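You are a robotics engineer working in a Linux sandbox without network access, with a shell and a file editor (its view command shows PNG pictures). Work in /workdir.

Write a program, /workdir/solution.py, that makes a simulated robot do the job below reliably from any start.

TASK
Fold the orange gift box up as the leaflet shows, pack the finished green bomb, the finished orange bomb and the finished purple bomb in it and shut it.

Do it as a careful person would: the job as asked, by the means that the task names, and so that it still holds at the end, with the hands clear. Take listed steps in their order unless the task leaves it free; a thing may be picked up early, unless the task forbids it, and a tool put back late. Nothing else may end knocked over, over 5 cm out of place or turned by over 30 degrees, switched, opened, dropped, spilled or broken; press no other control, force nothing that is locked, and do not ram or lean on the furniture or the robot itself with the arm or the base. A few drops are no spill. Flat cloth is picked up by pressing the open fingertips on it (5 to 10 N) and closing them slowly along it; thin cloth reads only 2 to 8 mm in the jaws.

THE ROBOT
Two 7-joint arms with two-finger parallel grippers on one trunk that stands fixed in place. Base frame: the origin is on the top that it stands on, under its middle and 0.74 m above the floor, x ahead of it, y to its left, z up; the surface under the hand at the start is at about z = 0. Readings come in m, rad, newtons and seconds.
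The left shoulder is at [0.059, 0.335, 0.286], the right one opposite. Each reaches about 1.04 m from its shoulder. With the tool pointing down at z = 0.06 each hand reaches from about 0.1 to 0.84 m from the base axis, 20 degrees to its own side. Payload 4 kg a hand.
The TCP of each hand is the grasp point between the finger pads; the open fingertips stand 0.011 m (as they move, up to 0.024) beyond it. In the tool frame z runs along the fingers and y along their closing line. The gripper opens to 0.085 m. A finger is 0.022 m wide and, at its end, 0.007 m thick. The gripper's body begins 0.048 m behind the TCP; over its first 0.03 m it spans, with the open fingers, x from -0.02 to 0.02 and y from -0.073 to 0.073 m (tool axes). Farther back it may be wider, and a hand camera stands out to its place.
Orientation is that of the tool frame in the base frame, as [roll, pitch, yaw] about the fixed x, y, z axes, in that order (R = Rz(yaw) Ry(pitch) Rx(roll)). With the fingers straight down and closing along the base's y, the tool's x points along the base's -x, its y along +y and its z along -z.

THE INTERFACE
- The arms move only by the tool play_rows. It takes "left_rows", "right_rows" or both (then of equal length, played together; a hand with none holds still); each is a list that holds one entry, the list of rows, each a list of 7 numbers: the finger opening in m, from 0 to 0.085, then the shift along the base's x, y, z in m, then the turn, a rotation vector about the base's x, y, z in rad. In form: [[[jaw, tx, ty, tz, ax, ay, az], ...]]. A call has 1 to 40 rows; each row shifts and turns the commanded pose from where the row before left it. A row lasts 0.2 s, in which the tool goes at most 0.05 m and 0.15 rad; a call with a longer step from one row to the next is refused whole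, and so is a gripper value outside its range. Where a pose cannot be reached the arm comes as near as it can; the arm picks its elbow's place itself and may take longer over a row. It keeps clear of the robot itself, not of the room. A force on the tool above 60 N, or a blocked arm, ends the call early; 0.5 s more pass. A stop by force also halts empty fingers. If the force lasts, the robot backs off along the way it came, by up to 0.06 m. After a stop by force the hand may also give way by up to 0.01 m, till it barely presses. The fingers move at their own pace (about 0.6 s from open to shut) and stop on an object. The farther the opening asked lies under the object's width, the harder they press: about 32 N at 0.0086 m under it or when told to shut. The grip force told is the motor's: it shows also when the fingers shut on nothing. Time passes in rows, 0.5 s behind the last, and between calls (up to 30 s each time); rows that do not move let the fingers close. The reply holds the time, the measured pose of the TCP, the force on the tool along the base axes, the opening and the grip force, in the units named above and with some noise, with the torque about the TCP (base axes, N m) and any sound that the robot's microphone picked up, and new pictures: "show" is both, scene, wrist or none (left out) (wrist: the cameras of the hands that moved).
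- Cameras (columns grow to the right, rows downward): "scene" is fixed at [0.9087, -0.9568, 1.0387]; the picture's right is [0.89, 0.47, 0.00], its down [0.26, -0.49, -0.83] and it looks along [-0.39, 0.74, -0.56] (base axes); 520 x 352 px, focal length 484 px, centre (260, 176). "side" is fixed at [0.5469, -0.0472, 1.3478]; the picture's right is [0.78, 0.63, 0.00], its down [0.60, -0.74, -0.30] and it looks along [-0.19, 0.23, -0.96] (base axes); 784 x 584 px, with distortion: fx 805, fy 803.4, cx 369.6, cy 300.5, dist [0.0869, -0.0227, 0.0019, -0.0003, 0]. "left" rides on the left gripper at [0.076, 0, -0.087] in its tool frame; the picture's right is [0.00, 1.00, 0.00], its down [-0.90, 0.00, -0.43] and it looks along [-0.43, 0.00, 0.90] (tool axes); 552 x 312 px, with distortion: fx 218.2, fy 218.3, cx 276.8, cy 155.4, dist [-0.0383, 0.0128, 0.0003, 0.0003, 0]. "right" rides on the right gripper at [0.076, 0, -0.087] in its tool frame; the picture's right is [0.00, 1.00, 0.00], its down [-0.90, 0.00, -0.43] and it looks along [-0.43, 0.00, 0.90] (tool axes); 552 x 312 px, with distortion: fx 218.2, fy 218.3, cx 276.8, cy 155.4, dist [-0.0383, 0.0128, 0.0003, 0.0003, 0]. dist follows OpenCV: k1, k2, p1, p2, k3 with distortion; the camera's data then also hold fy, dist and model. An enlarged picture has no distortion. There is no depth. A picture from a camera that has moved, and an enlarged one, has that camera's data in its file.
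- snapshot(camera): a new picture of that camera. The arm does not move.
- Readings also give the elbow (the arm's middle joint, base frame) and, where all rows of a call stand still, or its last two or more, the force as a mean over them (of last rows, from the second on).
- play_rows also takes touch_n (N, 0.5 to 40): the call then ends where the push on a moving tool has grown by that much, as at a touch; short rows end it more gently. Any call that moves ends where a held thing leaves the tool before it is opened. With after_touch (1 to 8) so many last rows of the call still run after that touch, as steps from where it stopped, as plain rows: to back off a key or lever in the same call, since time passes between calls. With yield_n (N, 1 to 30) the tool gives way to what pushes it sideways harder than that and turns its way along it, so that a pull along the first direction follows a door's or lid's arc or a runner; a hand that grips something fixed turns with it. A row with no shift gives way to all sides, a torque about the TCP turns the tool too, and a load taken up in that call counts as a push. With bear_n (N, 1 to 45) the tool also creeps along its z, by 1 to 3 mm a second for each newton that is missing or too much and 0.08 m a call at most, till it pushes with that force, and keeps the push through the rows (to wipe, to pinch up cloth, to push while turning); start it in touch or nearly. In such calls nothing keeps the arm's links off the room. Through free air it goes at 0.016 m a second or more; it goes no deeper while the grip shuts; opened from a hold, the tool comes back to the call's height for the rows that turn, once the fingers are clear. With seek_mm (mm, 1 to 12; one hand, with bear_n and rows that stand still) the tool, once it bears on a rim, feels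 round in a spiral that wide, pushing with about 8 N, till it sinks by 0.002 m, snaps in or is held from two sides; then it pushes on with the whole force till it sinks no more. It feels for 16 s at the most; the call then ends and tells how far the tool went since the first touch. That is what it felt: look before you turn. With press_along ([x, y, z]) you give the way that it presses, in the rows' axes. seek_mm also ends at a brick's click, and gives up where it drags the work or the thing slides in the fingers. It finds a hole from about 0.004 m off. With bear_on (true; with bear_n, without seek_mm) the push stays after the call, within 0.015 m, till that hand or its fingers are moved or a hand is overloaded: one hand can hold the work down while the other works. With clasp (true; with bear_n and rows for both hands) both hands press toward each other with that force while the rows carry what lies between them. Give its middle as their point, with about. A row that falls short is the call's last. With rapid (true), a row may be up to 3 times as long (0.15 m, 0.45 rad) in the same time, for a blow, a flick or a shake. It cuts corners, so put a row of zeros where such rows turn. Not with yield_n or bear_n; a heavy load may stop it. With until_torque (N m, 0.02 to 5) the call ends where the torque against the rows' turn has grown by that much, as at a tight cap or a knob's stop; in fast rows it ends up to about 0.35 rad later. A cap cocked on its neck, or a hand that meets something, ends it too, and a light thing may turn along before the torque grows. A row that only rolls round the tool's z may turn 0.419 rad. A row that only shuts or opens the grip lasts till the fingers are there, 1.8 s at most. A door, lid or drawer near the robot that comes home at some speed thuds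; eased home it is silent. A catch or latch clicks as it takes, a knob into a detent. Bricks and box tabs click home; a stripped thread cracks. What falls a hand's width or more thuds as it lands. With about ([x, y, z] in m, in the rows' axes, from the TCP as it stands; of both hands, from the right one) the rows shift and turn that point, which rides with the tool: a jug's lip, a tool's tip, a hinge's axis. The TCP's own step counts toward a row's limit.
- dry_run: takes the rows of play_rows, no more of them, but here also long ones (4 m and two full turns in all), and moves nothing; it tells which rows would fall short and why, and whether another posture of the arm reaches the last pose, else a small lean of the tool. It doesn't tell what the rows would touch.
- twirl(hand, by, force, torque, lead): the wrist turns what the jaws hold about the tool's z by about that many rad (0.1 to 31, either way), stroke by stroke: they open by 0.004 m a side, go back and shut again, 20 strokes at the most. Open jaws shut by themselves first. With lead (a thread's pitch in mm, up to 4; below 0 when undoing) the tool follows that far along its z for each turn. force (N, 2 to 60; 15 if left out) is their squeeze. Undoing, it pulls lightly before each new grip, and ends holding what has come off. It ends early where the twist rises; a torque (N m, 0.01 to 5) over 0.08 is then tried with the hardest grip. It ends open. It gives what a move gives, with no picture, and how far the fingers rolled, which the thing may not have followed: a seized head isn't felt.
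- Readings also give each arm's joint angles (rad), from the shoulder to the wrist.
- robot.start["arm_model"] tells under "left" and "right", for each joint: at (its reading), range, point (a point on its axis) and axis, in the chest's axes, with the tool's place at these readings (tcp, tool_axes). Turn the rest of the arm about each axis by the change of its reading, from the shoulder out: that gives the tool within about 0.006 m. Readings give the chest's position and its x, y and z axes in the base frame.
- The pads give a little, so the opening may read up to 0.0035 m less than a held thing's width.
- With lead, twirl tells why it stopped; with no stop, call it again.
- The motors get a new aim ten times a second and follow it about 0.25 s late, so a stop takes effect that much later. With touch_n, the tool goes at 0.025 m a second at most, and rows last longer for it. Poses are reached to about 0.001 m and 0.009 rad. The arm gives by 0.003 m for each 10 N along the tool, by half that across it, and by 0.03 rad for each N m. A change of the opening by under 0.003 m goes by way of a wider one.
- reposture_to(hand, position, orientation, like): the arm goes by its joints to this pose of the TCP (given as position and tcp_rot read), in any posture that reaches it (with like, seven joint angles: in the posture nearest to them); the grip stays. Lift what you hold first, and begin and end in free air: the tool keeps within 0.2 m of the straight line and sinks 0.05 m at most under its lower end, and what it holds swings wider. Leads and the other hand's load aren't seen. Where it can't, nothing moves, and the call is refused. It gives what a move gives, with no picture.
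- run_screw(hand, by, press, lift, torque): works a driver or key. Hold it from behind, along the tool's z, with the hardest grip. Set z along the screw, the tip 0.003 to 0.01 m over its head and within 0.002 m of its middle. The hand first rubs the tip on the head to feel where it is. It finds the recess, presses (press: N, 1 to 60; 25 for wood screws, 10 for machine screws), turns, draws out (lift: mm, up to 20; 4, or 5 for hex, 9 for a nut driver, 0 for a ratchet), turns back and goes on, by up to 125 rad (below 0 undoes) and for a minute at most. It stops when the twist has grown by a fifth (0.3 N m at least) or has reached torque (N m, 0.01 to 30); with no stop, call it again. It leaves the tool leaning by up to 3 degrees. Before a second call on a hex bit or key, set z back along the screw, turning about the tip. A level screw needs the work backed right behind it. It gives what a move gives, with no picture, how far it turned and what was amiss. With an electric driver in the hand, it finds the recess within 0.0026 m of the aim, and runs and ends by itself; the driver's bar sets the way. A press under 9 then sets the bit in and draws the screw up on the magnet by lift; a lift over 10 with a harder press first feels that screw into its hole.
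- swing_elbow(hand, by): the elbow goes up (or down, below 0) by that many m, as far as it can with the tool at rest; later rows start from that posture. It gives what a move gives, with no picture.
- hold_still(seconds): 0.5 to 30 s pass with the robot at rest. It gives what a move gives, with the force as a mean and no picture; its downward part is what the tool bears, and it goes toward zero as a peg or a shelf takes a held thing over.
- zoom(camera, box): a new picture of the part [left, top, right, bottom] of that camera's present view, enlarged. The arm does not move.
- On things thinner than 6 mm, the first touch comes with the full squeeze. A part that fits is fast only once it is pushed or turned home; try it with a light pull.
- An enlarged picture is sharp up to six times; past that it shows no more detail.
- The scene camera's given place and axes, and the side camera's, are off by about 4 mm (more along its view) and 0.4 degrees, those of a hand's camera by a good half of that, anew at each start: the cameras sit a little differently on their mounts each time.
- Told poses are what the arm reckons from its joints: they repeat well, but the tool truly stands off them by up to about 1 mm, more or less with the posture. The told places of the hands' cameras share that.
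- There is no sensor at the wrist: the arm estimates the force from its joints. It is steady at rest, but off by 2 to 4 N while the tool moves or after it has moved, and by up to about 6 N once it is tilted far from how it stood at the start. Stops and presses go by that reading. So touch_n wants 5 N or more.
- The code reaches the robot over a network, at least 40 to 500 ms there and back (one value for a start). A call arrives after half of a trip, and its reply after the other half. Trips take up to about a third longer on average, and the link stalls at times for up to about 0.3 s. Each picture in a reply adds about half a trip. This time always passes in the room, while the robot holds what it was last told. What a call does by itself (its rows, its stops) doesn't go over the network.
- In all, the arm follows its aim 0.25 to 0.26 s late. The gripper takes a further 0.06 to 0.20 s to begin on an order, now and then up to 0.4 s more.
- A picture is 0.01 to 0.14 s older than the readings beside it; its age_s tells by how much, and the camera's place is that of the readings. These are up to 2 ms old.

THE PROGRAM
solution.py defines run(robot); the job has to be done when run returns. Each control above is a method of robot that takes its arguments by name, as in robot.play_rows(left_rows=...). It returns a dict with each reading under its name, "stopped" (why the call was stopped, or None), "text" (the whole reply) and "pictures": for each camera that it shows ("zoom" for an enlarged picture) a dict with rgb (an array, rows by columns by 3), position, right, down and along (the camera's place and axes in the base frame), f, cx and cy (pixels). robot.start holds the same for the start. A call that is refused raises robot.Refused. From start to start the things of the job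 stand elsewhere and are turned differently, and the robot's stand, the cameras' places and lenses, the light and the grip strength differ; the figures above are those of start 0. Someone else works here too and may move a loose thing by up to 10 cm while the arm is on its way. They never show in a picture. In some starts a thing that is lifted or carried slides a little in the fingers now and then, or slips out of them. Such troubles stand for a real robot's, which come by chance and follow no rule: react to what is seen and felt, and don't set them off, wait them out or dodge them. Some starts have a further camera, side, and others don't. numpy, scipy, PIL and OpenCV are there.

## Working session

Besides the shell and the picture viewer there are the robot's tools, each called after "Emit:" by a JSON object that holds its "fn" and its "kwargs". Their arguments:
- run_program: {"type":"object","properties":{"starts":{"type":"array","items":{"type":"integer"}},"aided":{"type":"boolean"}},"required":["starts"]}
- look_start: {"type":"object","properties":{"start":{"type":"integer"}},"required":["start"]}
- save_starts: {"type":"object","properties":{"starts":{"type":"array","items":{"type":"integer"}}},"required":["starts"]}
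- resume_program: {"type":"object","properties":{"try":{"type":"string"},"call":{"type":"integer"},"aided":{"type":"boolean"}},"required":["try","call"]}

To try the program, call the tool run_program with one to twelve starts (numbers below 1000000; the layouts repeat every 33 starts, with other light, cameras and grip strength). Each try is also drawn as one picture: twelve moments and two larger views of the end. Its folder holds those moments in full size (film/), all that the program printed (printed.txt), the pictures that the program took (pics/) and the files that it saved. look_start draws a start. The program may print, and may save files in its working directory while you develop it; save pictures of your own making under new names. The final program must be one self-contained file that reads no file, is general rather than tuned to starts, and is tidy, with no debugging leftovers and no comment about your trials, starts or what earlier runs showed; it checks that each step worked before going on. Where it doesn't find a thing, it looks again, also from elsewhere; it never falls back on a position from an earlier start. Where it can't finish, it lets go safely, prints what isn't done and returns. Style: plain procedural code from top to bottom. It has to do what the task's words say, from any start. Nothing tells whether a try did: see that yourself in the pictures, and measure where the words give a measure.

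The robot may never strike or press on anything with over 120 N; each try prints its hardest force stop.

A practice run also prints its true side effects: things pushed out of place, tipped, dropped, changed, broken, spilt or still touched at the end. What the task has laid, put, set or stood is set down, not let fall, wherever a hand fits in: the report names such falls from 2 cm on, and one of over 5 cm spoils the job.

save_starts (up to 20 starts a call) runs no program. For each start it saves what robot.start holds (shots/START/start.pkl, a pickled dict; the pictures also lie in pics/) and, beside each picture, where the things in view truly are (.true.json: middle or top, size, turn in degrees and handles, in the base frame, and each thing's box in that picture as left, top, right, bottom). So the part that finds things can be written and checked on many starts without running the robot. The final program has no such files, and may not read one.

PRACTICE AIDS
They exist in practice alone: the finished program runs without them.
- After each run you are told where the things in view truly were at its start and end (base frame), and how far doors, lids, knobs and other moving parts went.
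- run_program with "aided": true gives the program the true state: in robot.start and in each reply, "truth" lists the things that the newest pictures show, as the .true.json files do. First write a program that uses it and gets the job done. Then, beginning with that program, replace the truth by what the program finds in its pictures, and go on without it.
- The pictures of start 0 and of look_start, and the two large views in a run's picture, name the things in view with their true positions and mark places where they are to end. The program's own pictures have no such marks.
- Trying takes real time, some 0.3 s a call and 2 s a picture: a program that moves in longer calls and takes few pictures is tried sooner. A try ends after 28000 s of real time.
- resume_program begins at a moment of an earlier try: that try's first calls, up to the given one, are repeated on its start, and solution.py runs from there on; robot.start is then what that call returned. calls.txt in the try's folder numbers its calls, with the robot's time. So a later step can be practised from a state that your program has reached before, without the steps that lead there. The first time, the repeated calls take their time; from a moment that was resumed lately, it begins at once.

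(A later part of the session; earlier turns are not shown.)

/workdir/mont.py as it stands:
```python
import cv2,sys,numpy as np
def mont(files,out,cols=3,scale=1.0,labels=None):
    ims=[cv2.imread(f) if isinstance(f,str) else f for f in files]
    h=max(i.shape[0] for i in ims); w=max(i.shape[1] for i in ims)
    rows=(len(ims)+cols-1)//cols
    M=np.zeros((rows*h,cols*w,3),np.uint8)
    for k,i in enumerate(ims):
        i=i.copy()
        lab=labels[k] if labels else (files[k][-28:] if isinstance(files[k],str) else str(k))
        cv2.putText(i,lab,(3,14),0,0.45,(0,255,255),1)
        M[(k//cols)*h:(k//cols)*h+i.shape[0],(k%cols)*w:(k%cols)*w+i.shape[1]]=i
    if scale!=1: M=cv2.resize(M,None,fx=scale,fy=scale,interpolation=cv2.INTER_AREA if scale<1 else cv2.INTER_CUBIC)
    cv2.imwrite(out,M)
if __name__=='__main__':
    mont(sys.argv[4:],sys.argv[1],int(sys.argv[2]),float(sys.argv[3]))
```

```bash
cd /workdir; python3 -c "import mujoco; print(mujoco.__version__)"; which gcc g++ cc; cat > lay.py <<'E'
import json,sys,glob,pickle
for s in range(40):
    d={}
    for f in glob.glob(f'shots/{s}/pics/*.true.json'):
        for t in json.load(open(f))['things']:
            t.pop('box',None); d[t['name']]=t
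    st=pickle.load(open(f'shots/{s}/start.pkl','rb'))
    b=d.get('orange gift box',{}); g=d.get('gift board',{})
    print(s,b.get('centre'),b.get('size'),b.get('yaw'),'board',g.get('centre'),g.get('yaw'),[d.get(f'finished {c} bomb',{}).get('centre') for c in ('green','orange','purple')],list(st['pictures'])[3:],st['arm_model']['left']['point'][0],st['chest position'], [k for k in d if 'box' not in k and 'bomb' not in k and 'board' not in k])
E
python3 lay.py
```

```text
3.10.0
0 [0.319, 0.187, 0.001] [0.214, 0.102, 0.002] 115.0 board None None [[0.327, 0.549, 0.038], [0.24, 0.574, 0.038], [0.154, 0.599, 0.038]] ['side'] [0.06, 0.33, -0.1283] [0.0, 0.0001, 0.2859] []
1 [0.263, -0.156, 0.001] [0.214, 0.102, 0.002] 58.0 board [0.242, 0.231, 0.006] 22.0 [[0.276, 0.148, 0.038], [0.242, 0.231, 0.038], [0.208, 0.314, 0.038]] ['side'] [0.06, 0.33, -0.1283] [-0.0001, 0.0001, 0.2858] []
2 [0.229, -0.287, 0.001] [0.214, 0.102, 0.002] 95.0 board [0.264, 0.177, 0.006] -78.0 [[0.176, 0.159, 0.038], [0.264, 0.177, 0.038], [0.352, 0.196, 0.038]] ['side'] [0.06, 0.33, -0.1283] [0.0, -0.0001, 0.2859] []
3 [0.397, -0.177, 0.001] [0.214, 0.102, 0.002] 58.0 board [0.285, 0.259, 0.006] 53.0 [[0.357, 0.205, 0.038], [0.285, 0.259, 0.038], [0.213, 0.314, 0.038]] ['side'] [0.06, 0.33, -0.1283] [-0.0002, 0.0, 0.2858] []
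4 [0.291, -0.233, 0.001] [0.214, 0.102, 0.002] 76.0 board [0.313, 0.231, 0.006] -55.0 [[0.239, 0.179, 0.038], [0.313, 0.231, 0.038], [0.386, 0.283, 0.038]] ['side'] [0.06, 0.33, -0.1283] [-0.0001, -0.0, 0.2857] []
5 [0.339, 0.11, 0.001] [0.214, 0.102, 0.002] 88.0 board [0.249, 0.551, 0.006] 68.0 [[0.333, 0.518, 0.038], [0.249, 0.551, 0.038], [0.166, 0.584, 0.038]] ['side'] [0.06, 0.33, -0.1283] [0.0, 0.0002, 0.2857] []
6 [0.31, -0.227, 0.001] [0.214, 0.102, 0.002] 61.0 board [0.303, 0.245, 0.006] 86.0 [[0.393, 0.239, 0.038], [0.303, 0.245, 0.038], [0.213, 0.252, 0.038]] ['side'] [0.06, 0.33, -0.1283] [0.0001, -0.0, 0.2859] []
7 [0.344, -0.185, 0.001] [0.214, 0.102, 0.002] 91.0 board None None [[0.198, 0.213, 0.038], [0.185, 0.124, 0.038], [0.173, 0.035, 0.038]] ['side'] [0.06, 0.33, -0.1283] [0.0002, -0.0001, 0.2859] []
8 [0.363, -0.229, 0.001] [0.214, 0.102, 0.002] 93.0 board [0.319, 0.19, 0.006] 82.0 [[0.409, 0.178, 0.038], [0.319, 0.19, 0.038], [0.23, 0.202, 0.038]] ['side'] [0.06, 0.33, -0.1283] [-0.0, -0.0001, 0.2857] []
9 [0.231, -0.212, 0.001] [0.214, 0.102, 0.002] 112.0 board [0.313, 0.204, 0.006] 107.0 [[0.399, 0.231, 0.038], [0.313, 0.204, 0.038], [0.227, 0.177, 0.038]] ['side'] [0.06, 0.33, -0.1283] [-0.0, 0.0001, 0.2859] []
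10 [0.182, -0.135, 0.001] [0.214, 0.102, 0.002] 119.0 board [0.202, 0.212, 0.006] -176.0 [[0.196, 0.302, 0.038], [0.202, 0.212, 0.038], [0.207, 0.122, 0.038]] ['side'] [0.06, 0.33, -0.1283] [-0.0001, 0.0, 0.286] []
11 [0.246, -0.229, 0.001] [0.214, 0.102, 0.002] 49.0 board [0.262, 0.19, 0.006] 68.0 [[0.345, 0.156, 0.038], [0.262, 0.19, 0.038], [0.178, 0.223, 0.038]] ['side'] [0.06, 0.33, -0.1283] [0.0001, -0.0, 0.2861] []
12 [0.285, -0.223, 0.001] [0.214, 0.102, 0.002] 134.0 board [0.327, 0.245, 0.006] 44.0 [[0.389, 0.18, 0.038], [0.327, 0.245, 0.038], [0.264, 0.31, 0.038]] ['side'] [0.06, 0.33, -0.1283] [-0.0001, 0.0, 0.2856] []
13 [0.309, -0.044, 0.001] [0.214, 0.102, 0.002] 117.0 board [0.307, 0.317, 0.006] -179.0 [[0.306, 0.407, 0.038], [0.307, 0.317, 0.038], [0.308, 0.227, 0.038]] ['side'] [0.06, 0.33, -0.1283] [-0.0001, 0.0002, 0.2858] []
14 [0.204, -0.101, 0.001] [0.214, 0.102, 0.002] 58.0 board [0.451, 0.131, 0.006] -140.0 [[0.392, 0.2, 0.038], [0.451, 0.131, 0.038], [0.509, 0.063, 0.038]] ['side'] [0.06, 0.33, -0.1283] [-0.0001, -0.0, 0.2858] []
15 [0.275, -0.306, 0.001] [0.214, 0.102, 0.002] 68.0 board None None [[0.204, 0.135, 0.038], [0.119, 0.164, 0.038], [0.034, 0.193, 0.038]] ['side'] [0.06, 0.33, -0.1283] [-0.0, 0.0, 0.2858] []
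16 [0.305, -0.148, 0.001] [0.214, 0.102, 0.002] 85.0 board [0.276, 0.286, 0.006] 152.0 [[0.319, 0.365, 0.038], [0.276, 0.286, 0.038], [0.233, 0.207, 0.038]] ['side'] [0.06, 0.33, -0.1283] [-0.0001, 0.0, 0.2856] []
17 [0.243, -0.214, 0.001] [0.214, 0.102, 0.002] 109.0 board [0.321, 0.233, 0.006] -2.0 [[0.318, 0.143, 0.038], [0.321, 0.233, 0.038], [0.324, 0.323, 0.038]] ['side'] [0.06, 0.33, -0.1283] [-0.0001, -0.0, 0.2858] []
18 [0.138, 0.099, 0.001] [0.214, 0.102, 0.002] -89.0 board [0.241, -0.305, 0.006] 166.0 [[0.263, -0.218, 0.038], [0.241, -0.305, 0.038], [0.219, -0.392, 0.038]] ['side'] [0.06, 0.33, -0.1283] [-0.0001, -0.0001, 0.2859] []
19 [0.272, -0.184, 0.001] [0.214, 0.102, 0.002] 61.0 board [0.354, 0.22, 0.006] -169.0 [[0.336, 0.308, 0.038], [0.354, 0.22, 0.038], [0.371, 0.132, 0.038]] ['side'] [0.06, 0.33, -0.1283] [0.0002, 0.0001, 0.2859] []
20 [0.262, -0.105, 0.001] [0.214, 0.102, 0.002] 122.0 board [0.239, 0.299, 0.006] 173.0 [[0.251, 0.388, 0.038], [0.239, 0.299, 0.038], [0.228, 0.21, 0.038]] ['side'] [0.06, 0.33, -0.1283] [0.0002, -0.0001, 0.2857] []
21 [0.296, 0.146, 0.001] [0.214, 0.102, 0.002] 101.0 board [0.261, 0.543, 0.006] -127.0 [[0.189, 0.597, 0.038], [0.261, 0.543, 0.038], [0.333, 0.489, 0.038]] ['side'] [0.06, 0.33, -0.1283] [-0.0001, -0.0001, 0.2859] []
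22 [0.247, -0.147, 0.001] [0.214, 0.102, 0.002] 120.0 board [0.22, 0.236, 0.006] 179.0 [[0.221, 0.326, 0.038], [0.22, 0.236, 0.038], [0.219, 0.146, 0.038]] ['side'] [0.06, 0.33, -0.1283] [-0.0001, -0.0001, 0.2859] []
23 [0.29, 0.143, 0.001] [0.214, 0.102, 0.002] 70.0 board [0.184, 0.553, 0.006] -103.0 [[0.096, 0.574, 0.038], [0.184, 0.553, 0.038], [0.271, 0.532, 0.038]] ['side'] [0.06, 0.33, -0.1283] [0.0, -0.0, 0.2861] []
24 [0.352, -0.108, 0.001] [0.214, 0.102, 0.002] 115.0 board [0.294, 0.227, 0.006] 115.0 [[0.375, 0.265, 0.038], [0.294, 0.227, 0.038], [0.212, 0.19, 0.038]] ['side'] [0.06, 0.33, -0.1283] [0.0002, -0.0, 0.2857] []
25 [0.168, -0.054, 0.001] [0.214, 0.102, 0.002] 68.0 board [0.395, 0.175, 0.006] 13.0 [[0.414, 0.087, 0.038], [0.395, 0.175, 0.038], [0.375, 0.263, 0.038]] ['side'] [0.06, 0.33, -0.1283] [-0.0001, -0.0001, 0.2858] []
26 [0.182, -0.082, 0.001] [0.214, 0.102, 0.002] -151.0 board [0.204, 0.344, 0.006] -174.0 [[0.195, 0.433, 0.038], [0.204, 0.344, 0.038], [0.213, 0.254, 0.038]] ['side'] [0.06, 0.33, -0.1283] [0.0, -0.0001, 0.2858] []
27 [0.312, -0.199, 0.001] [0.214, 0.102, 0.002] 120.0 board [0.14, 0.179, 0.006] -94.0 [[0.05, 0.186, 0.038], [0.14, 0.179, 0.038], [0.23, 0.173, 0.038]] ['side'] [0.06, 0.33, -0.1283] [0.0, -0.0001, 0.2858] []
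28 [0.175, -0.195, 0.001] [0.214, 0.102, 0.002] 59.0 board [0.38, 0.246, 0.006] -131.0 [[0.312, 0.305, 0.038], [0.38, 0.246, 0.038], [0.449, 0.188, 0.038]] ['side'] [0.06, 0.33, -0.1283] [0.0, 0.0001, 0.2858] []
29 [0.231, -0.112, 0.001] [0.214, 0.102, 0.002] 67.0 board [0.38, 0.22, 0.006] -141.0 [[0.323, 0.29, 0.038], [0.38, 0.22, 0.038], [0.437, 0.151, 0.038]] ['side'] [0.06, 0.33, -0.1283] [0.0002, 0.0001, 0.2859] []
30 [0.141, 0.08, 0.001] [0.214, 0.102, 0.002] -81.0 board None None [[0.27, -0.258, 0.038], [0.249, -0.346, 0.038], [0.229, -0.433, 0.038]] ['side'] [0.06, 0.33, -0.1283] [-0.0001, -0.0001, 0.2859] []
31 [0.252, -0.091, 0.001] [0.214, 0.102, 0.002] 78.0 board None None [[-0.002, 0.159, 0.038], [0.086, 0.178, 0.038], [0.174, 0.196, 0.038]] ['side'] [0.06, 0.33, -0.1283] [0.0001, 0.0002, 0.2858] []
32 [0.316, -0.106, 0.001] [0.214, 0.102, 0.002] 67.0 board [0.279, 0.338, 0.006] -149.0 [[0.232, 0.415, 0.038], [0.279, 0.338, 0.038], [0.325, 0.261, 0.038]] ['side'] [0.06, 0.33, -0.1283] [0.0001, 0.0001, 0.2857] []
33 [0.319, 0.187, 0.001] [0.214, 0.102, 0.002] 115.0 board [0.24, 0.574, 0.006] 74.0 [[0.327, 0.549, 0.038], [0.24, 0.574, 0.038], [0.154, 0.599, 0.038]] ['side'] [0.06, 0.33, -0.1283] [-0.0, -0.0001, 0.2858] []
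34 [0.263, -0.156, 0.001] [0.214, 0.102, 0.002] 58.0 board [0.242, 0.231, 0.006] 22.0 [[0.276, 0.148, 0.038], [0.242, 0.231, 0.038], [0.207, 0.314, 0.038]] ['side'] [0.06, 0.33, -0.1283] [-0.0001, -0.0, 0.2859] []
35 [0.229, -0.287, 0.001] [0.214, 0.102, 0.002] 95.0 board [0.264, 0.177, 0.006] -78.0 [[0.176, 0.159, 0.038], [0.264, 0.177, 0.038], [0.352, 0.196, 0.038]] ['side'] [0.06, 0.33, -0.1283] [-0.0, 0.0, 0.286] []
36 [0.397, -0.177, 0.001] [0.214, 0.102, 0.002] 58.0 board [0.285, 0.259, 0.006] 53.0 [[0.357, 0.205, 0.038], [0.285, 0.259, 0.038], [0.213, 0.314, 0.038]] ['side'] [0.06, 0.33, -0.1283] [-0.0002, -0.0, 0.2857] []
37 [0.291, -0.233, 0.001] [0.214, 0.102, 0.002] 76.0 board [0.313, 0.231, 0.006] -55.0 [[0.239, 0.179, 0.038], [0.313, 0.231, 0.038], [0.386, 0.283, 0.038]] ['side'] [0.06, 0.33, -0.1283] [-0.0, -0.0001, 0.2858] []
38 [0.339, 0.11, 0.001] [0.214, 0.102, 0.002] 88.0 board [0.249, 0.551, 0.006] 68.0 [[0.333, 0.518, 0.038], [0.249, 0.551, 0.038], [0.166, 0.584, 0.038]] ['side'] [0.06, 0.33, -0.1283] [0.0001, 0.0001, 0.2858] []
39 [0.31, -0.227, 0.001] [0.214, 0.102, 0.002] 61.0 board [0.303, 0.245, 0.006] 86.0 [[0.393, 0.239, 0.038], [0.303, 0.245, 0.038], [0.213, 0.252, 0.038]] ['side'] [0.06, 0.33, -0.1283] [0.0001, 0.0, 0.2858] []which: no gcc in (/usr/local/sbin:/usr/local/bin:/usr/sbin:/usr/bin:/sbin:/bin)
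which: no g++ in (/usr/local/sbin:/usr/local/bin:/usr/sbin:/usr/bin:/sbin:/bin)
which: no cc in (/usr/local/sbin:/usr/local/bin:/usr/sbin:/usr/bin:/sbin:/bin)
```

```bash
cd /workdir; python3 mont.py v/a.png 4 0.62 shots/{9,10,11,12,13,14,15,16,17,18,19,20}/pics/000_side.png; python3 mont.py v/b.png 4 0.62 shots/{21,22,23,24,25,26,27,28,29,30,31,32}/pics/000_side.png
cat > solution.py <<'E'
import numpy as np, cv2, json
def proj(c,P):
    P=np.atleast_2d(P)-c['position']
    x=P@c['right']/(P@c['along']); y=P@c['down']/(P@c['along'])
    return np.c_[c['cx']+c['f']*x,c['cy']+c['f']*y]
def run(robot):
    print([m for m in dir(robot) if not m.startswith('_')])
    r=robot.zoom(camera='side',box=[0,0,260,260])
    print(r['text'])
    r=robot.zoom(camera='side',box=[0,100,130,230])
    r=robot.zoom(camera='side',box=[60,60,190,190])
    r=robot.zoom(camera='side',box=[120,0,250,130])
    r=robot.zoom(camera='side',box=[120,80,250,210])
    r=robot.zoom(camera='side',box=[40,150,170,280])
    print({k:(v if k!='rgb' else v.shape) for k,v in r['pictures']['zoom'].items()})
    print(r.keys())
E
```

```text
(no output)
```

View /workdir/v/a.png

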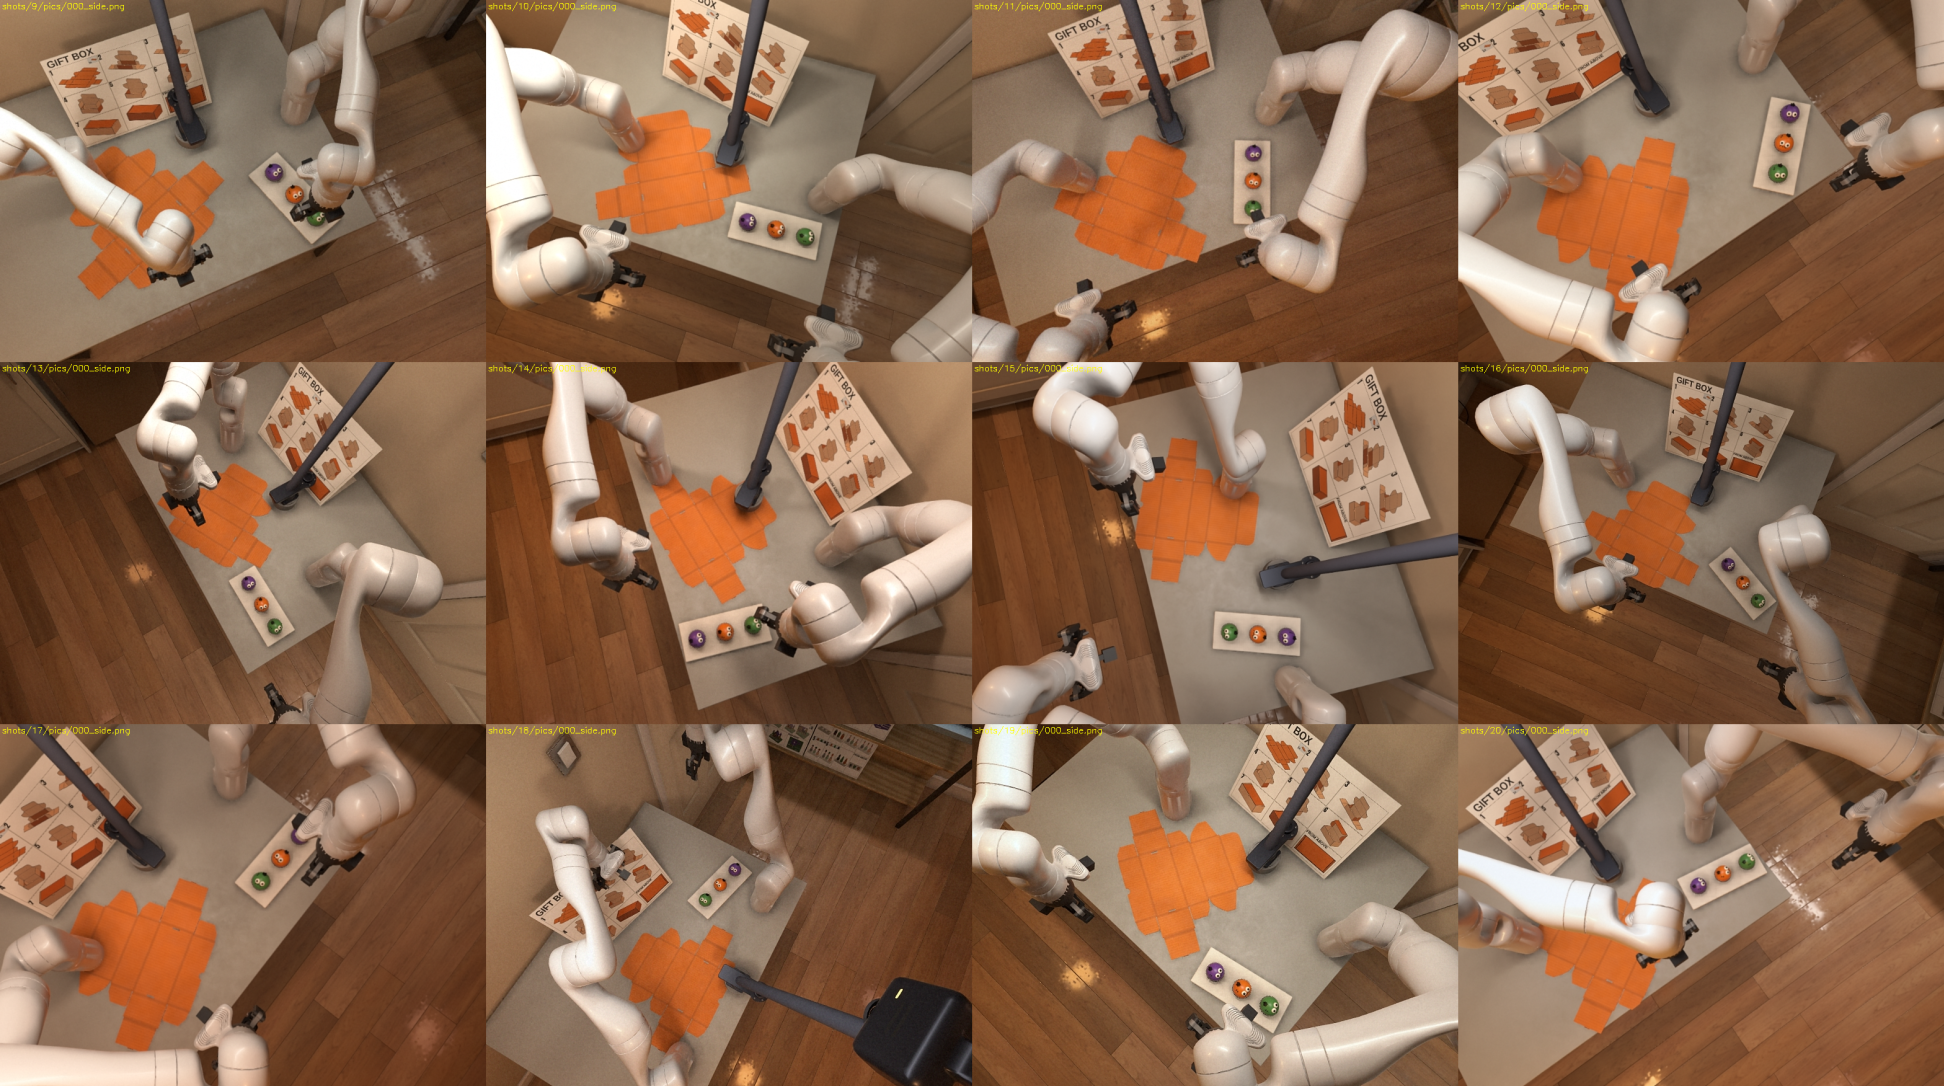

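View /workdir/v/b.png

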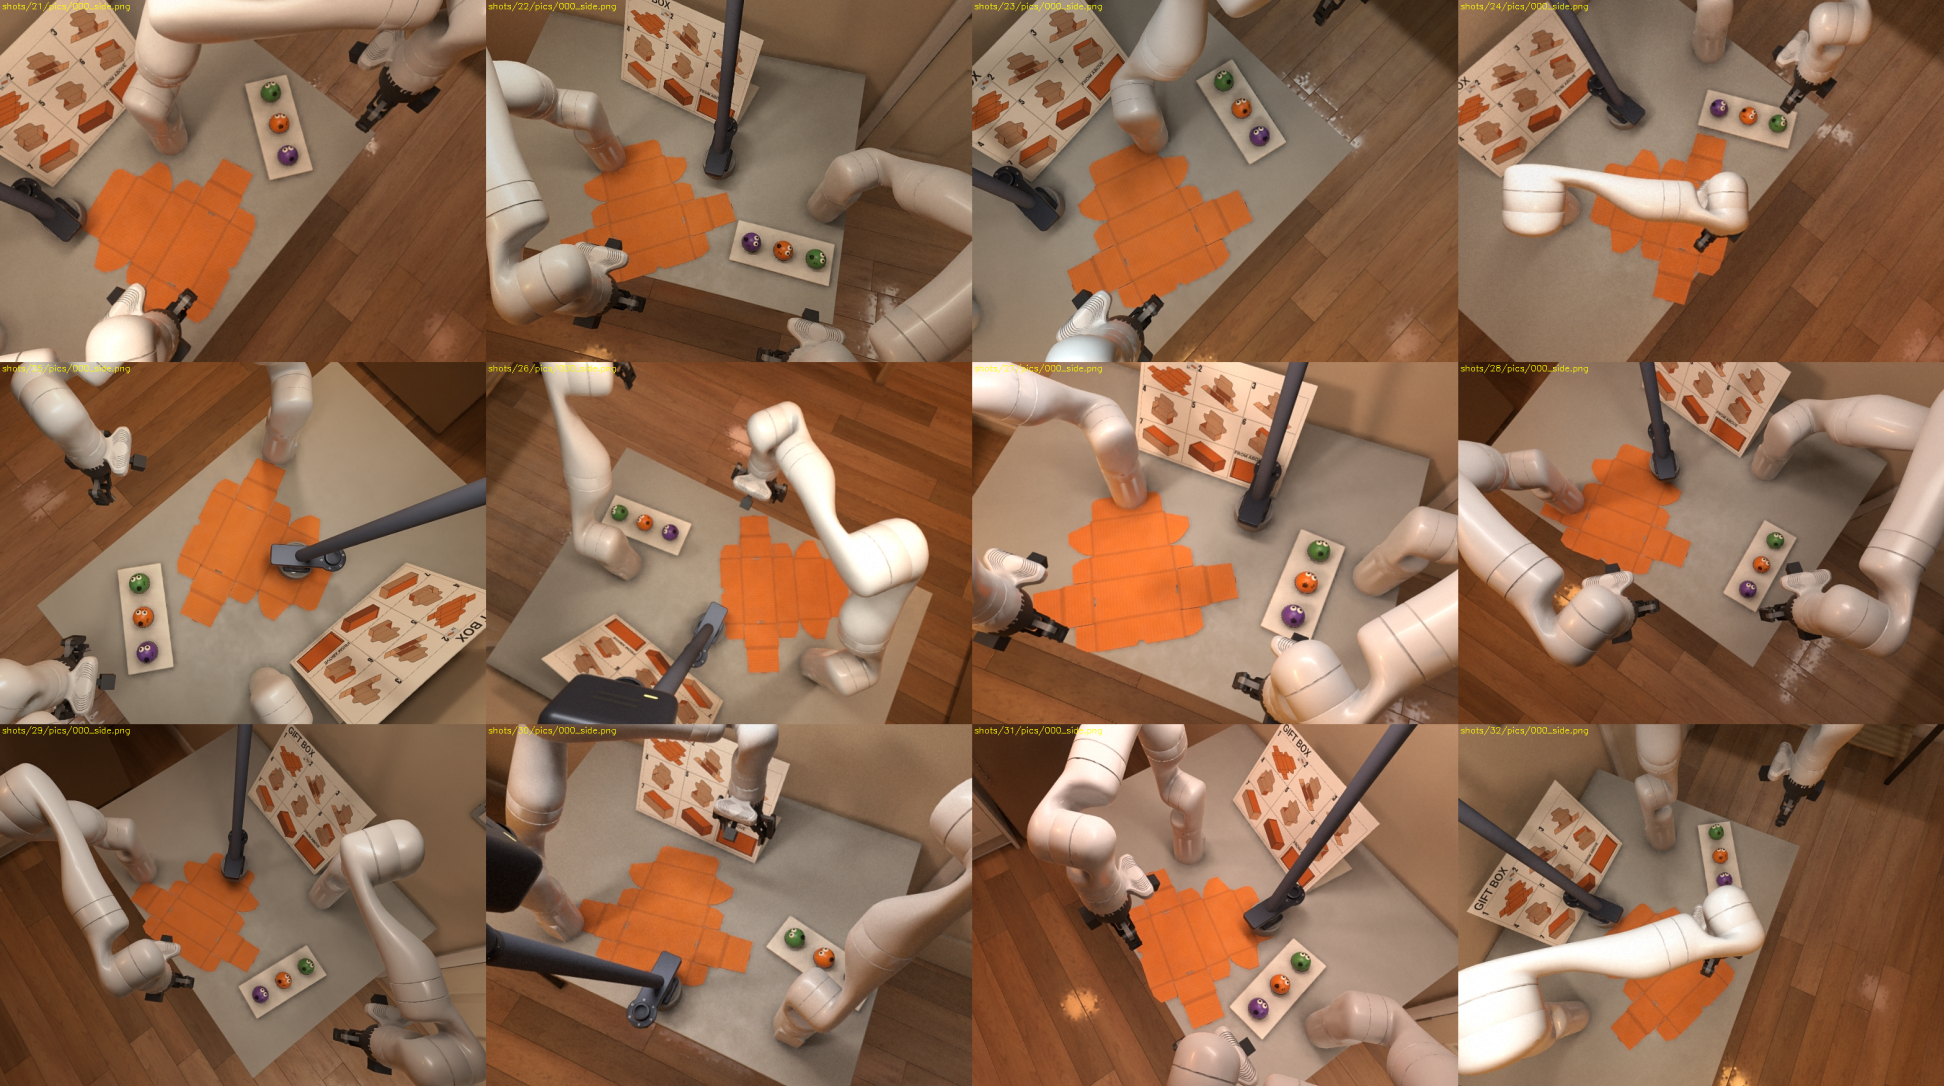

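Emit:
{"fn": "run_program", "kwargs": {"starts": [0]}}

```text
start 0: the program ran to its end; ended at 2 s after 6 calls; force stops 0; side effects: none; picture: runs/003_start0/film.png
truly, at the start (base frame, m): orange gift box middle [0.319, 0.187, 0.001], turned 115.0 degrees; finished green bomb middle [0.327, 0.549, 0.038], turned 84.0 degrees; orange gift box inside top [0.315, 0.185, 0.003], turned 115.0 degrees; finished orange bomb middle [0.24, 0.574, 0.038], turned 62.0 degrees; finished purple bomb middle [0.154, 0.599, 0.038], turned 79.0 degrees; orange gift box left outer wall middle [0.379, 0.059, 0.001], turned to -0.0 degrees (shut 90.0, open 0.0); orange gift box left wall top middle [0.395, 0.026, 0.001], turned to -0.0 degrees (shut 90.0, open 0.0); orange gift box left back ear middle [0.297, 0.037, 0.001], turned to 0.0 degrees (shut 90.0, open 0.0); orange gift box left inner wall middle [0.411, -0.007, 0.001], turned to -0.0 degrees (shut 90.0, open 0.0); orange gift box left front ear middle [0.449, 0.108, 0.001], turned to -0.0 degrees (shut 90.0, open 0.0); orange gift box back wall middle [0.242, 0.15, 0.001], turned to -0.0 degrees (shut 90.0, open 0.0); orange gift box left lid wing middle [0.218, 0.004, 0.001], turned to 0.0 degrees (shut 90.0, open 0.0); orange gift box front wall middle [0.396, 0.223, 0.001], turned to 0.0 degrees (shut 90.0, open 0.0); orange gift box lid middle [0.166, 0.115, 0.001], turned to -0.0 degrees (shut 90.0, open 0.0); orange gift box right back ear middle [0.189, 0.266, 0.001], turned to 0.0 degrees (shut 90.0, open 0.0); orange gift box right outer wall middle [0.258, 0.315, 0.001], turned to -0.0 degrees (shut 90.0, open 0.0)
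truly, at the end (base frame, m): orange gift box middle [0.319, 0.187, 0.001], turned 115.0 degrees; finished green bomb middle [0.327, 0.549, 0.038], turned 84.0 degrees; orange gift box inside top [0.315, 0.185, 0.003], turned 115.0 degrees; finished orange bomb middle [0.24, 0.574, 0.038], turned 62.0 degrees; finished purple bomb middle [0.154, 0.599, 0.038], turned 79.0 degrees; orange gift box left outer wall middle [0.379, 0.059, 0.001], turned to -0.0 degrees (shut 90.0, open 0.0); orange gift box left wall top middle [0.395, 0.026, 0.001], turned to -0.0 degrees (shut 90.0, open 0.0); orange gift box left back ear middle [0.297, 0.037, 0.001], turned to 0.0 degrees (shut 90.0, open 0.0); orange gift box left inner wall middle [0.411, -0.007, 0.001], turned to -0.0 degrees (shut 90.0, open 0.0); orange gift box left front ear middle [0.449, 0.108, 0.001], turned to -0.0 degrees (shut 90.0, open 0.0); orange gift box back wall middle [0.242, 0.15, 0.001], turned to -0.0 degrees (shut 90.0, open 0.0); orange gift box left lid wing middle [0.218, 0.004, 0.001], turned to 0.0 degrees (shut 90.0, open 0.0); orange gift box front wall middle [0.396, 0.223, 0.001], turned to 0.0 degrees (shut 90.0, open 0.0); orange gift box lid middle [0.166, 0.115, 0.001], turned to -0.0 degrees (shut 90.0, open 0.0); orange gift box right back ear middle [0.189, 0.266, 0.001], turned to 0.0 degrees (shut 90.0, open 0.0); orange gift box right outer wall middle [0.258, 0.315, 0.001], turned to -0.0 degrees (shut 90.0, open 0.0)
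truly, parts that move: orange gift box left outer wall turns from 90 (shut) to 0 (open) degrees: -0 at the start, -0 to -0 on the way, -0 at the end; orange gift box left wall top turns from 90 (shut) to 0 (open) degrees: -0 at the start, -0 to -0 on the way, -0 at the end; orange gift box left back ear turns from 90 (shut) to 0 (open) degrees: 0 at the start, 0 to 0 on the way, 0 at the end; orange gift box left inner wall turns from 90 (shut) to 0 (open) degrees: -0 at the start, -0 to -0 on the way, -0 at the end; orange gift box left front ear turns from 90 (shut) to 0 (open) degrees: -0 at the start, -0 to -0 on the way, -0 at the end; orange gift box back wall turns from 90 (shut) to 0 (open) degrees: -0 at the start, -0 to -0 on the way, -0 at the end; orange gift box left lid wing turns from 90 (shut) to 0 (open) degrees: 0 at the start, 0 to 0 on the way, 0 at the end; orange gift box front wall turns from 90 (shut) to 0 (open) degrees: 0 at the start, 0 to 0 on the way, 0 at the end
['Refused', 'start']
2.27 times; it has an f, cx and cy of its own
{'position': array([ 0.5469, -0.0472,  1.3478]), 'right': array([0.7778, 0.6285, 0.    ]), 'down': array([ 0.6004, -0.743 , -0.2958]), 'along': array([-0.1859,  0.2301, -0.9553]), 'f': 3639.7, 'cx': 1574.6, 'cy': 677.4, 'age_s': 0.108, 'rgb': (585, 784, 3)}
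dict_keys(['stopped', 'text', '4.52 times; it has an f, cx and cy of its own', 'pictures'])
```

```bash
cd /workdir; ls -R runs/003_start0; cat runs/003_start0/calls.txt; python3 mont.py v/a.png 2 1 runs/003_start0/pics/*zoom*.png
```

```text
runs/003_start0:
calls.txt
film
film.png
pics
printed.txt
solution.py

runs/003_start0/film:
00_0s.png
01_0s.png
02_0s.png
03_0s.png
04_0s.png
05_0s.png
06_2s.png
07_2s.png
08_2s.png
09_2s.png
10_2s.png
11_2s.png

runs/003_start0/pics:
000_left.json
000_left.png
000_right.json
000_right.png
000_scene.json
000_scene.png
000_side.json
000_side.png
001_zoom.json
001_zoom.png
002_zoom.json
002_zoom.png
003_zoom.json
003_zoom.png
004_zoom.json
004_zoom.png
005_zoom.json
005_zoom.png
006_zoom.json
006_zoom.png
1 0.1 s zoom
2 0.4 s zoom
3 0.6 s zoom
4 0.9 s zoom
5 1.1 s zoom
6 1.4 s zoom
```

View /workdir/v/a.png

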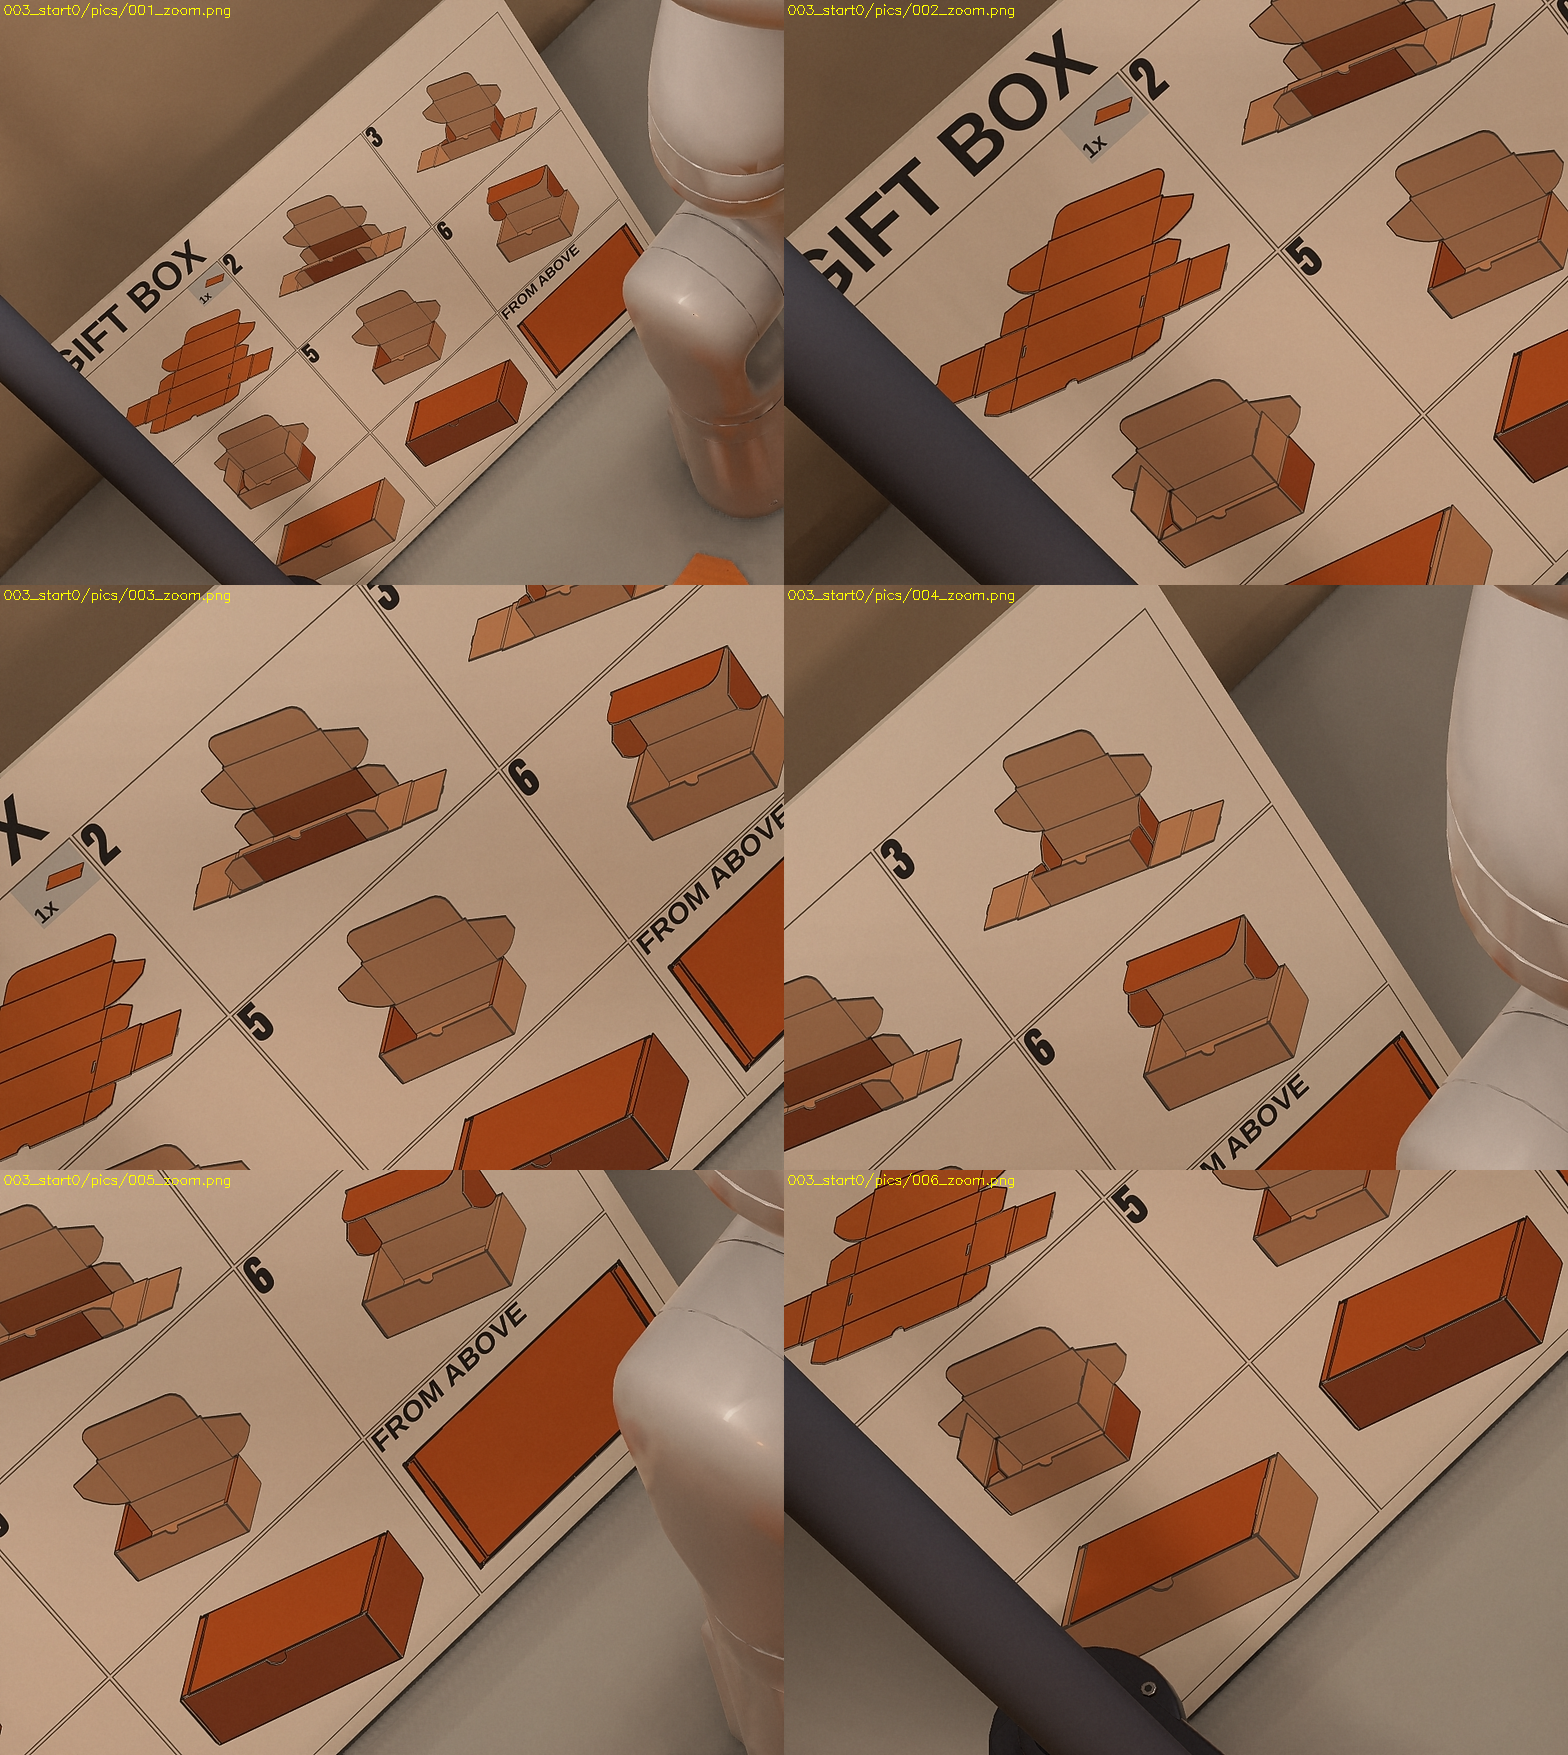

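```bash
cd /workdir; cat > devlib.py <<'E'
import numpy as np, cv2, json, pickle, time
from scipy.spatial.transform import Rotation as Rot
np.set_printoptions(precision=4,suppress=True,linewidth=200)
HANDS=('left','right')
def rz(a): return Rot.from_rotvec([0,0,a]).as_matrix()
def rv(v): return Rot.from_rotvec(v).as_matrix()
def down(yaw): # yaw: direction of tool x
    c,s=np.cos(yaw),np.sin(yaw)
    return np.array([[c,s,0],[s,-c,0],[0,0,-1.]])
class Dev:
    def __init__(s,robot):
        s.r=robot; s.last=robot.start; s.truth={}
        s.sync(); s.note(robot.start)
    def meas(s,h):
        return np.array(s.last[h+'_position']),Rot.from_euler('xyz',s.last[h+'_tcp_rot']).as_matrix()
    def sync(s,hands=HANDS):
        if not hasattr(s,'p'): s.p={};s.R={};s.j={}
        for h in hands:
            s.p[h],s.R[h]=s.meas(h)
            if h not in s.j: s.j[h]=min(.085,max(0,s.last[h+'_finger_gap']))
    def note(s,r):
        if 'left_position' in r: s.last=r
        t=r.get('truth')
        if t:
            if isinstance(t,dict): t=t.get('things',t)
            for x in t: s.truth[x['name'].replace('orange gift box ','')]=x
        return r
    def angles(s):
        return {k:v['now'] for k,v in s.truth.items() if 'now' in v}
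    def path(s,keys,step=.04,rstep=.12,**kw):
        """keys: list of dict hand->(p,R,jaw) (None keeps), optional 'n'"""
        hands=[h for h in HANDS if any(h in k for k in keys)]
        rows={h:[] for h in hands}
        for k in keys:
            n=k.get('n',1); d={}
            for h in hands:
                p,R,j=k.get(h,(None,None,None))
                p=s.p[h] if p is None else np.array(p,float); R=s.R[h] if R is None else R; j=s.j[h] if j is None else j
                w=Rot.from_matrix(R@s.R[h].T).as_rotvec(); dp=p-s.p[h]
                n=max(n,int(np.ceil(np.linalg.norm(dp)/k.get('step',step)-1e-6)),int(np.ceil(np.linalg.norm(w)/rstep-1e-6)))
                d[h]=(dp,w,s.j[h],j); s.p[h],s.R[h],s.j[h]=p,R,j
            for h in hands:
                dp,w,j0,j1=d[h]
                rows[h]+=[[float(j0+(j1-j0)*(i+1)/n),*map(float,dp/n),*map(float,w/n)] for i in range(n)]
        N=len(rows[hands[0]])
        for i in range(0,N,40):
            a={h+'_rows':[[[min(.085,max(0,q[0]))]+q[1:] for q in rows[h][i:i+40]]] for h in hands}
            k2=dict(kw)
            if i+40<N: k2.pop('show',None)
            r=s.note(s.r.play_rows(**a,**k2))
            if r['stopped']:
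                print('STOP',r['stopped']); s.sync(hands); break
        return r
    def go(s,h,p=None,R=None,j=None,n=1,**kw):
        return s.path([{h:(p,R,j),'n':n}],**kw)
    def snap(s,cam):
        return s.note(s.r.snapshot(camera=cam))
    def zoom_at(s,cam,c,P,half):
        P=np.array(P)-c['position']; z=P@c['along']
        u=c['cx']+c['f']*(P@c['right'])/z; v=c['cy']+c['f']*(P@c['down'])/z
        H,W=c['rgb'].shape[:2]; a=half*c['f']/z; b=a*H/W
        return s.note(s.r.zoom(camera=cam,box=[int(max(0,u-a)),int(max(0,v-b)),int(min(W,u+a)),int(min(H,v+b))]))
    def st(s,h):
        l=s.last
        return f"t={l['clock']} p={np.array(l[h+'_position'])} err={(s.meas(h)[0]-s.p[h])*1000} F={l[h+'_contact_force']} gap={l[h+'_finger_gap']} grip={l[h+'_grip_force']}"
E
cat > mk.sh <<'E'
#!/bin/bash
cat devlib.py "$@" > solution.py
E
chmod +x mk.sh
cat > e1.py <<'E'
def run(robot):
    d=Dev(robot); print(type(robot.start['truth']), list(d.truth))
    t=time.time()
    r=d.path([{'right':([.3,-.4,.35],None,None),'left':([.35,.62,.35],None,None)}])
    print(r['text']); print(r.keys()); print(time.time()-t)
    r=d.snap('side'); c=r['pictures']['side']; print(r['text'],r.keys())
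    print(json.dumps(d.truth))
    b=np.array(d.truth['orange gift box']['centre']); 
    d.zoom_at('side',c,b+[-.06,0,0],.4)
    for dx in (-.2,-.08,.04):
        for dy in (-.16,0,.16):
            d.zoom_at('side',c,b+[dx,dy,0],.14)
    r=d.go('right',b+[0.02,0,.25],down(np.pi),0.085,show='wrist'); print(d.st('right'))
    r=d.go('right',b+[0.0,-.12,.10],down(np.pi),0.0,show='wrist'); print(d.st('right'))
    print(r['text'])
    print(d.r.dry_run(right_rows=[[[0,0,0,0,0,1.2,0],[0,0,0,0,0,0,2.0],[0,0,0,0,0,0,2.0]]]))
E
./mk.sh e1.py
```

```text
(no output)
```

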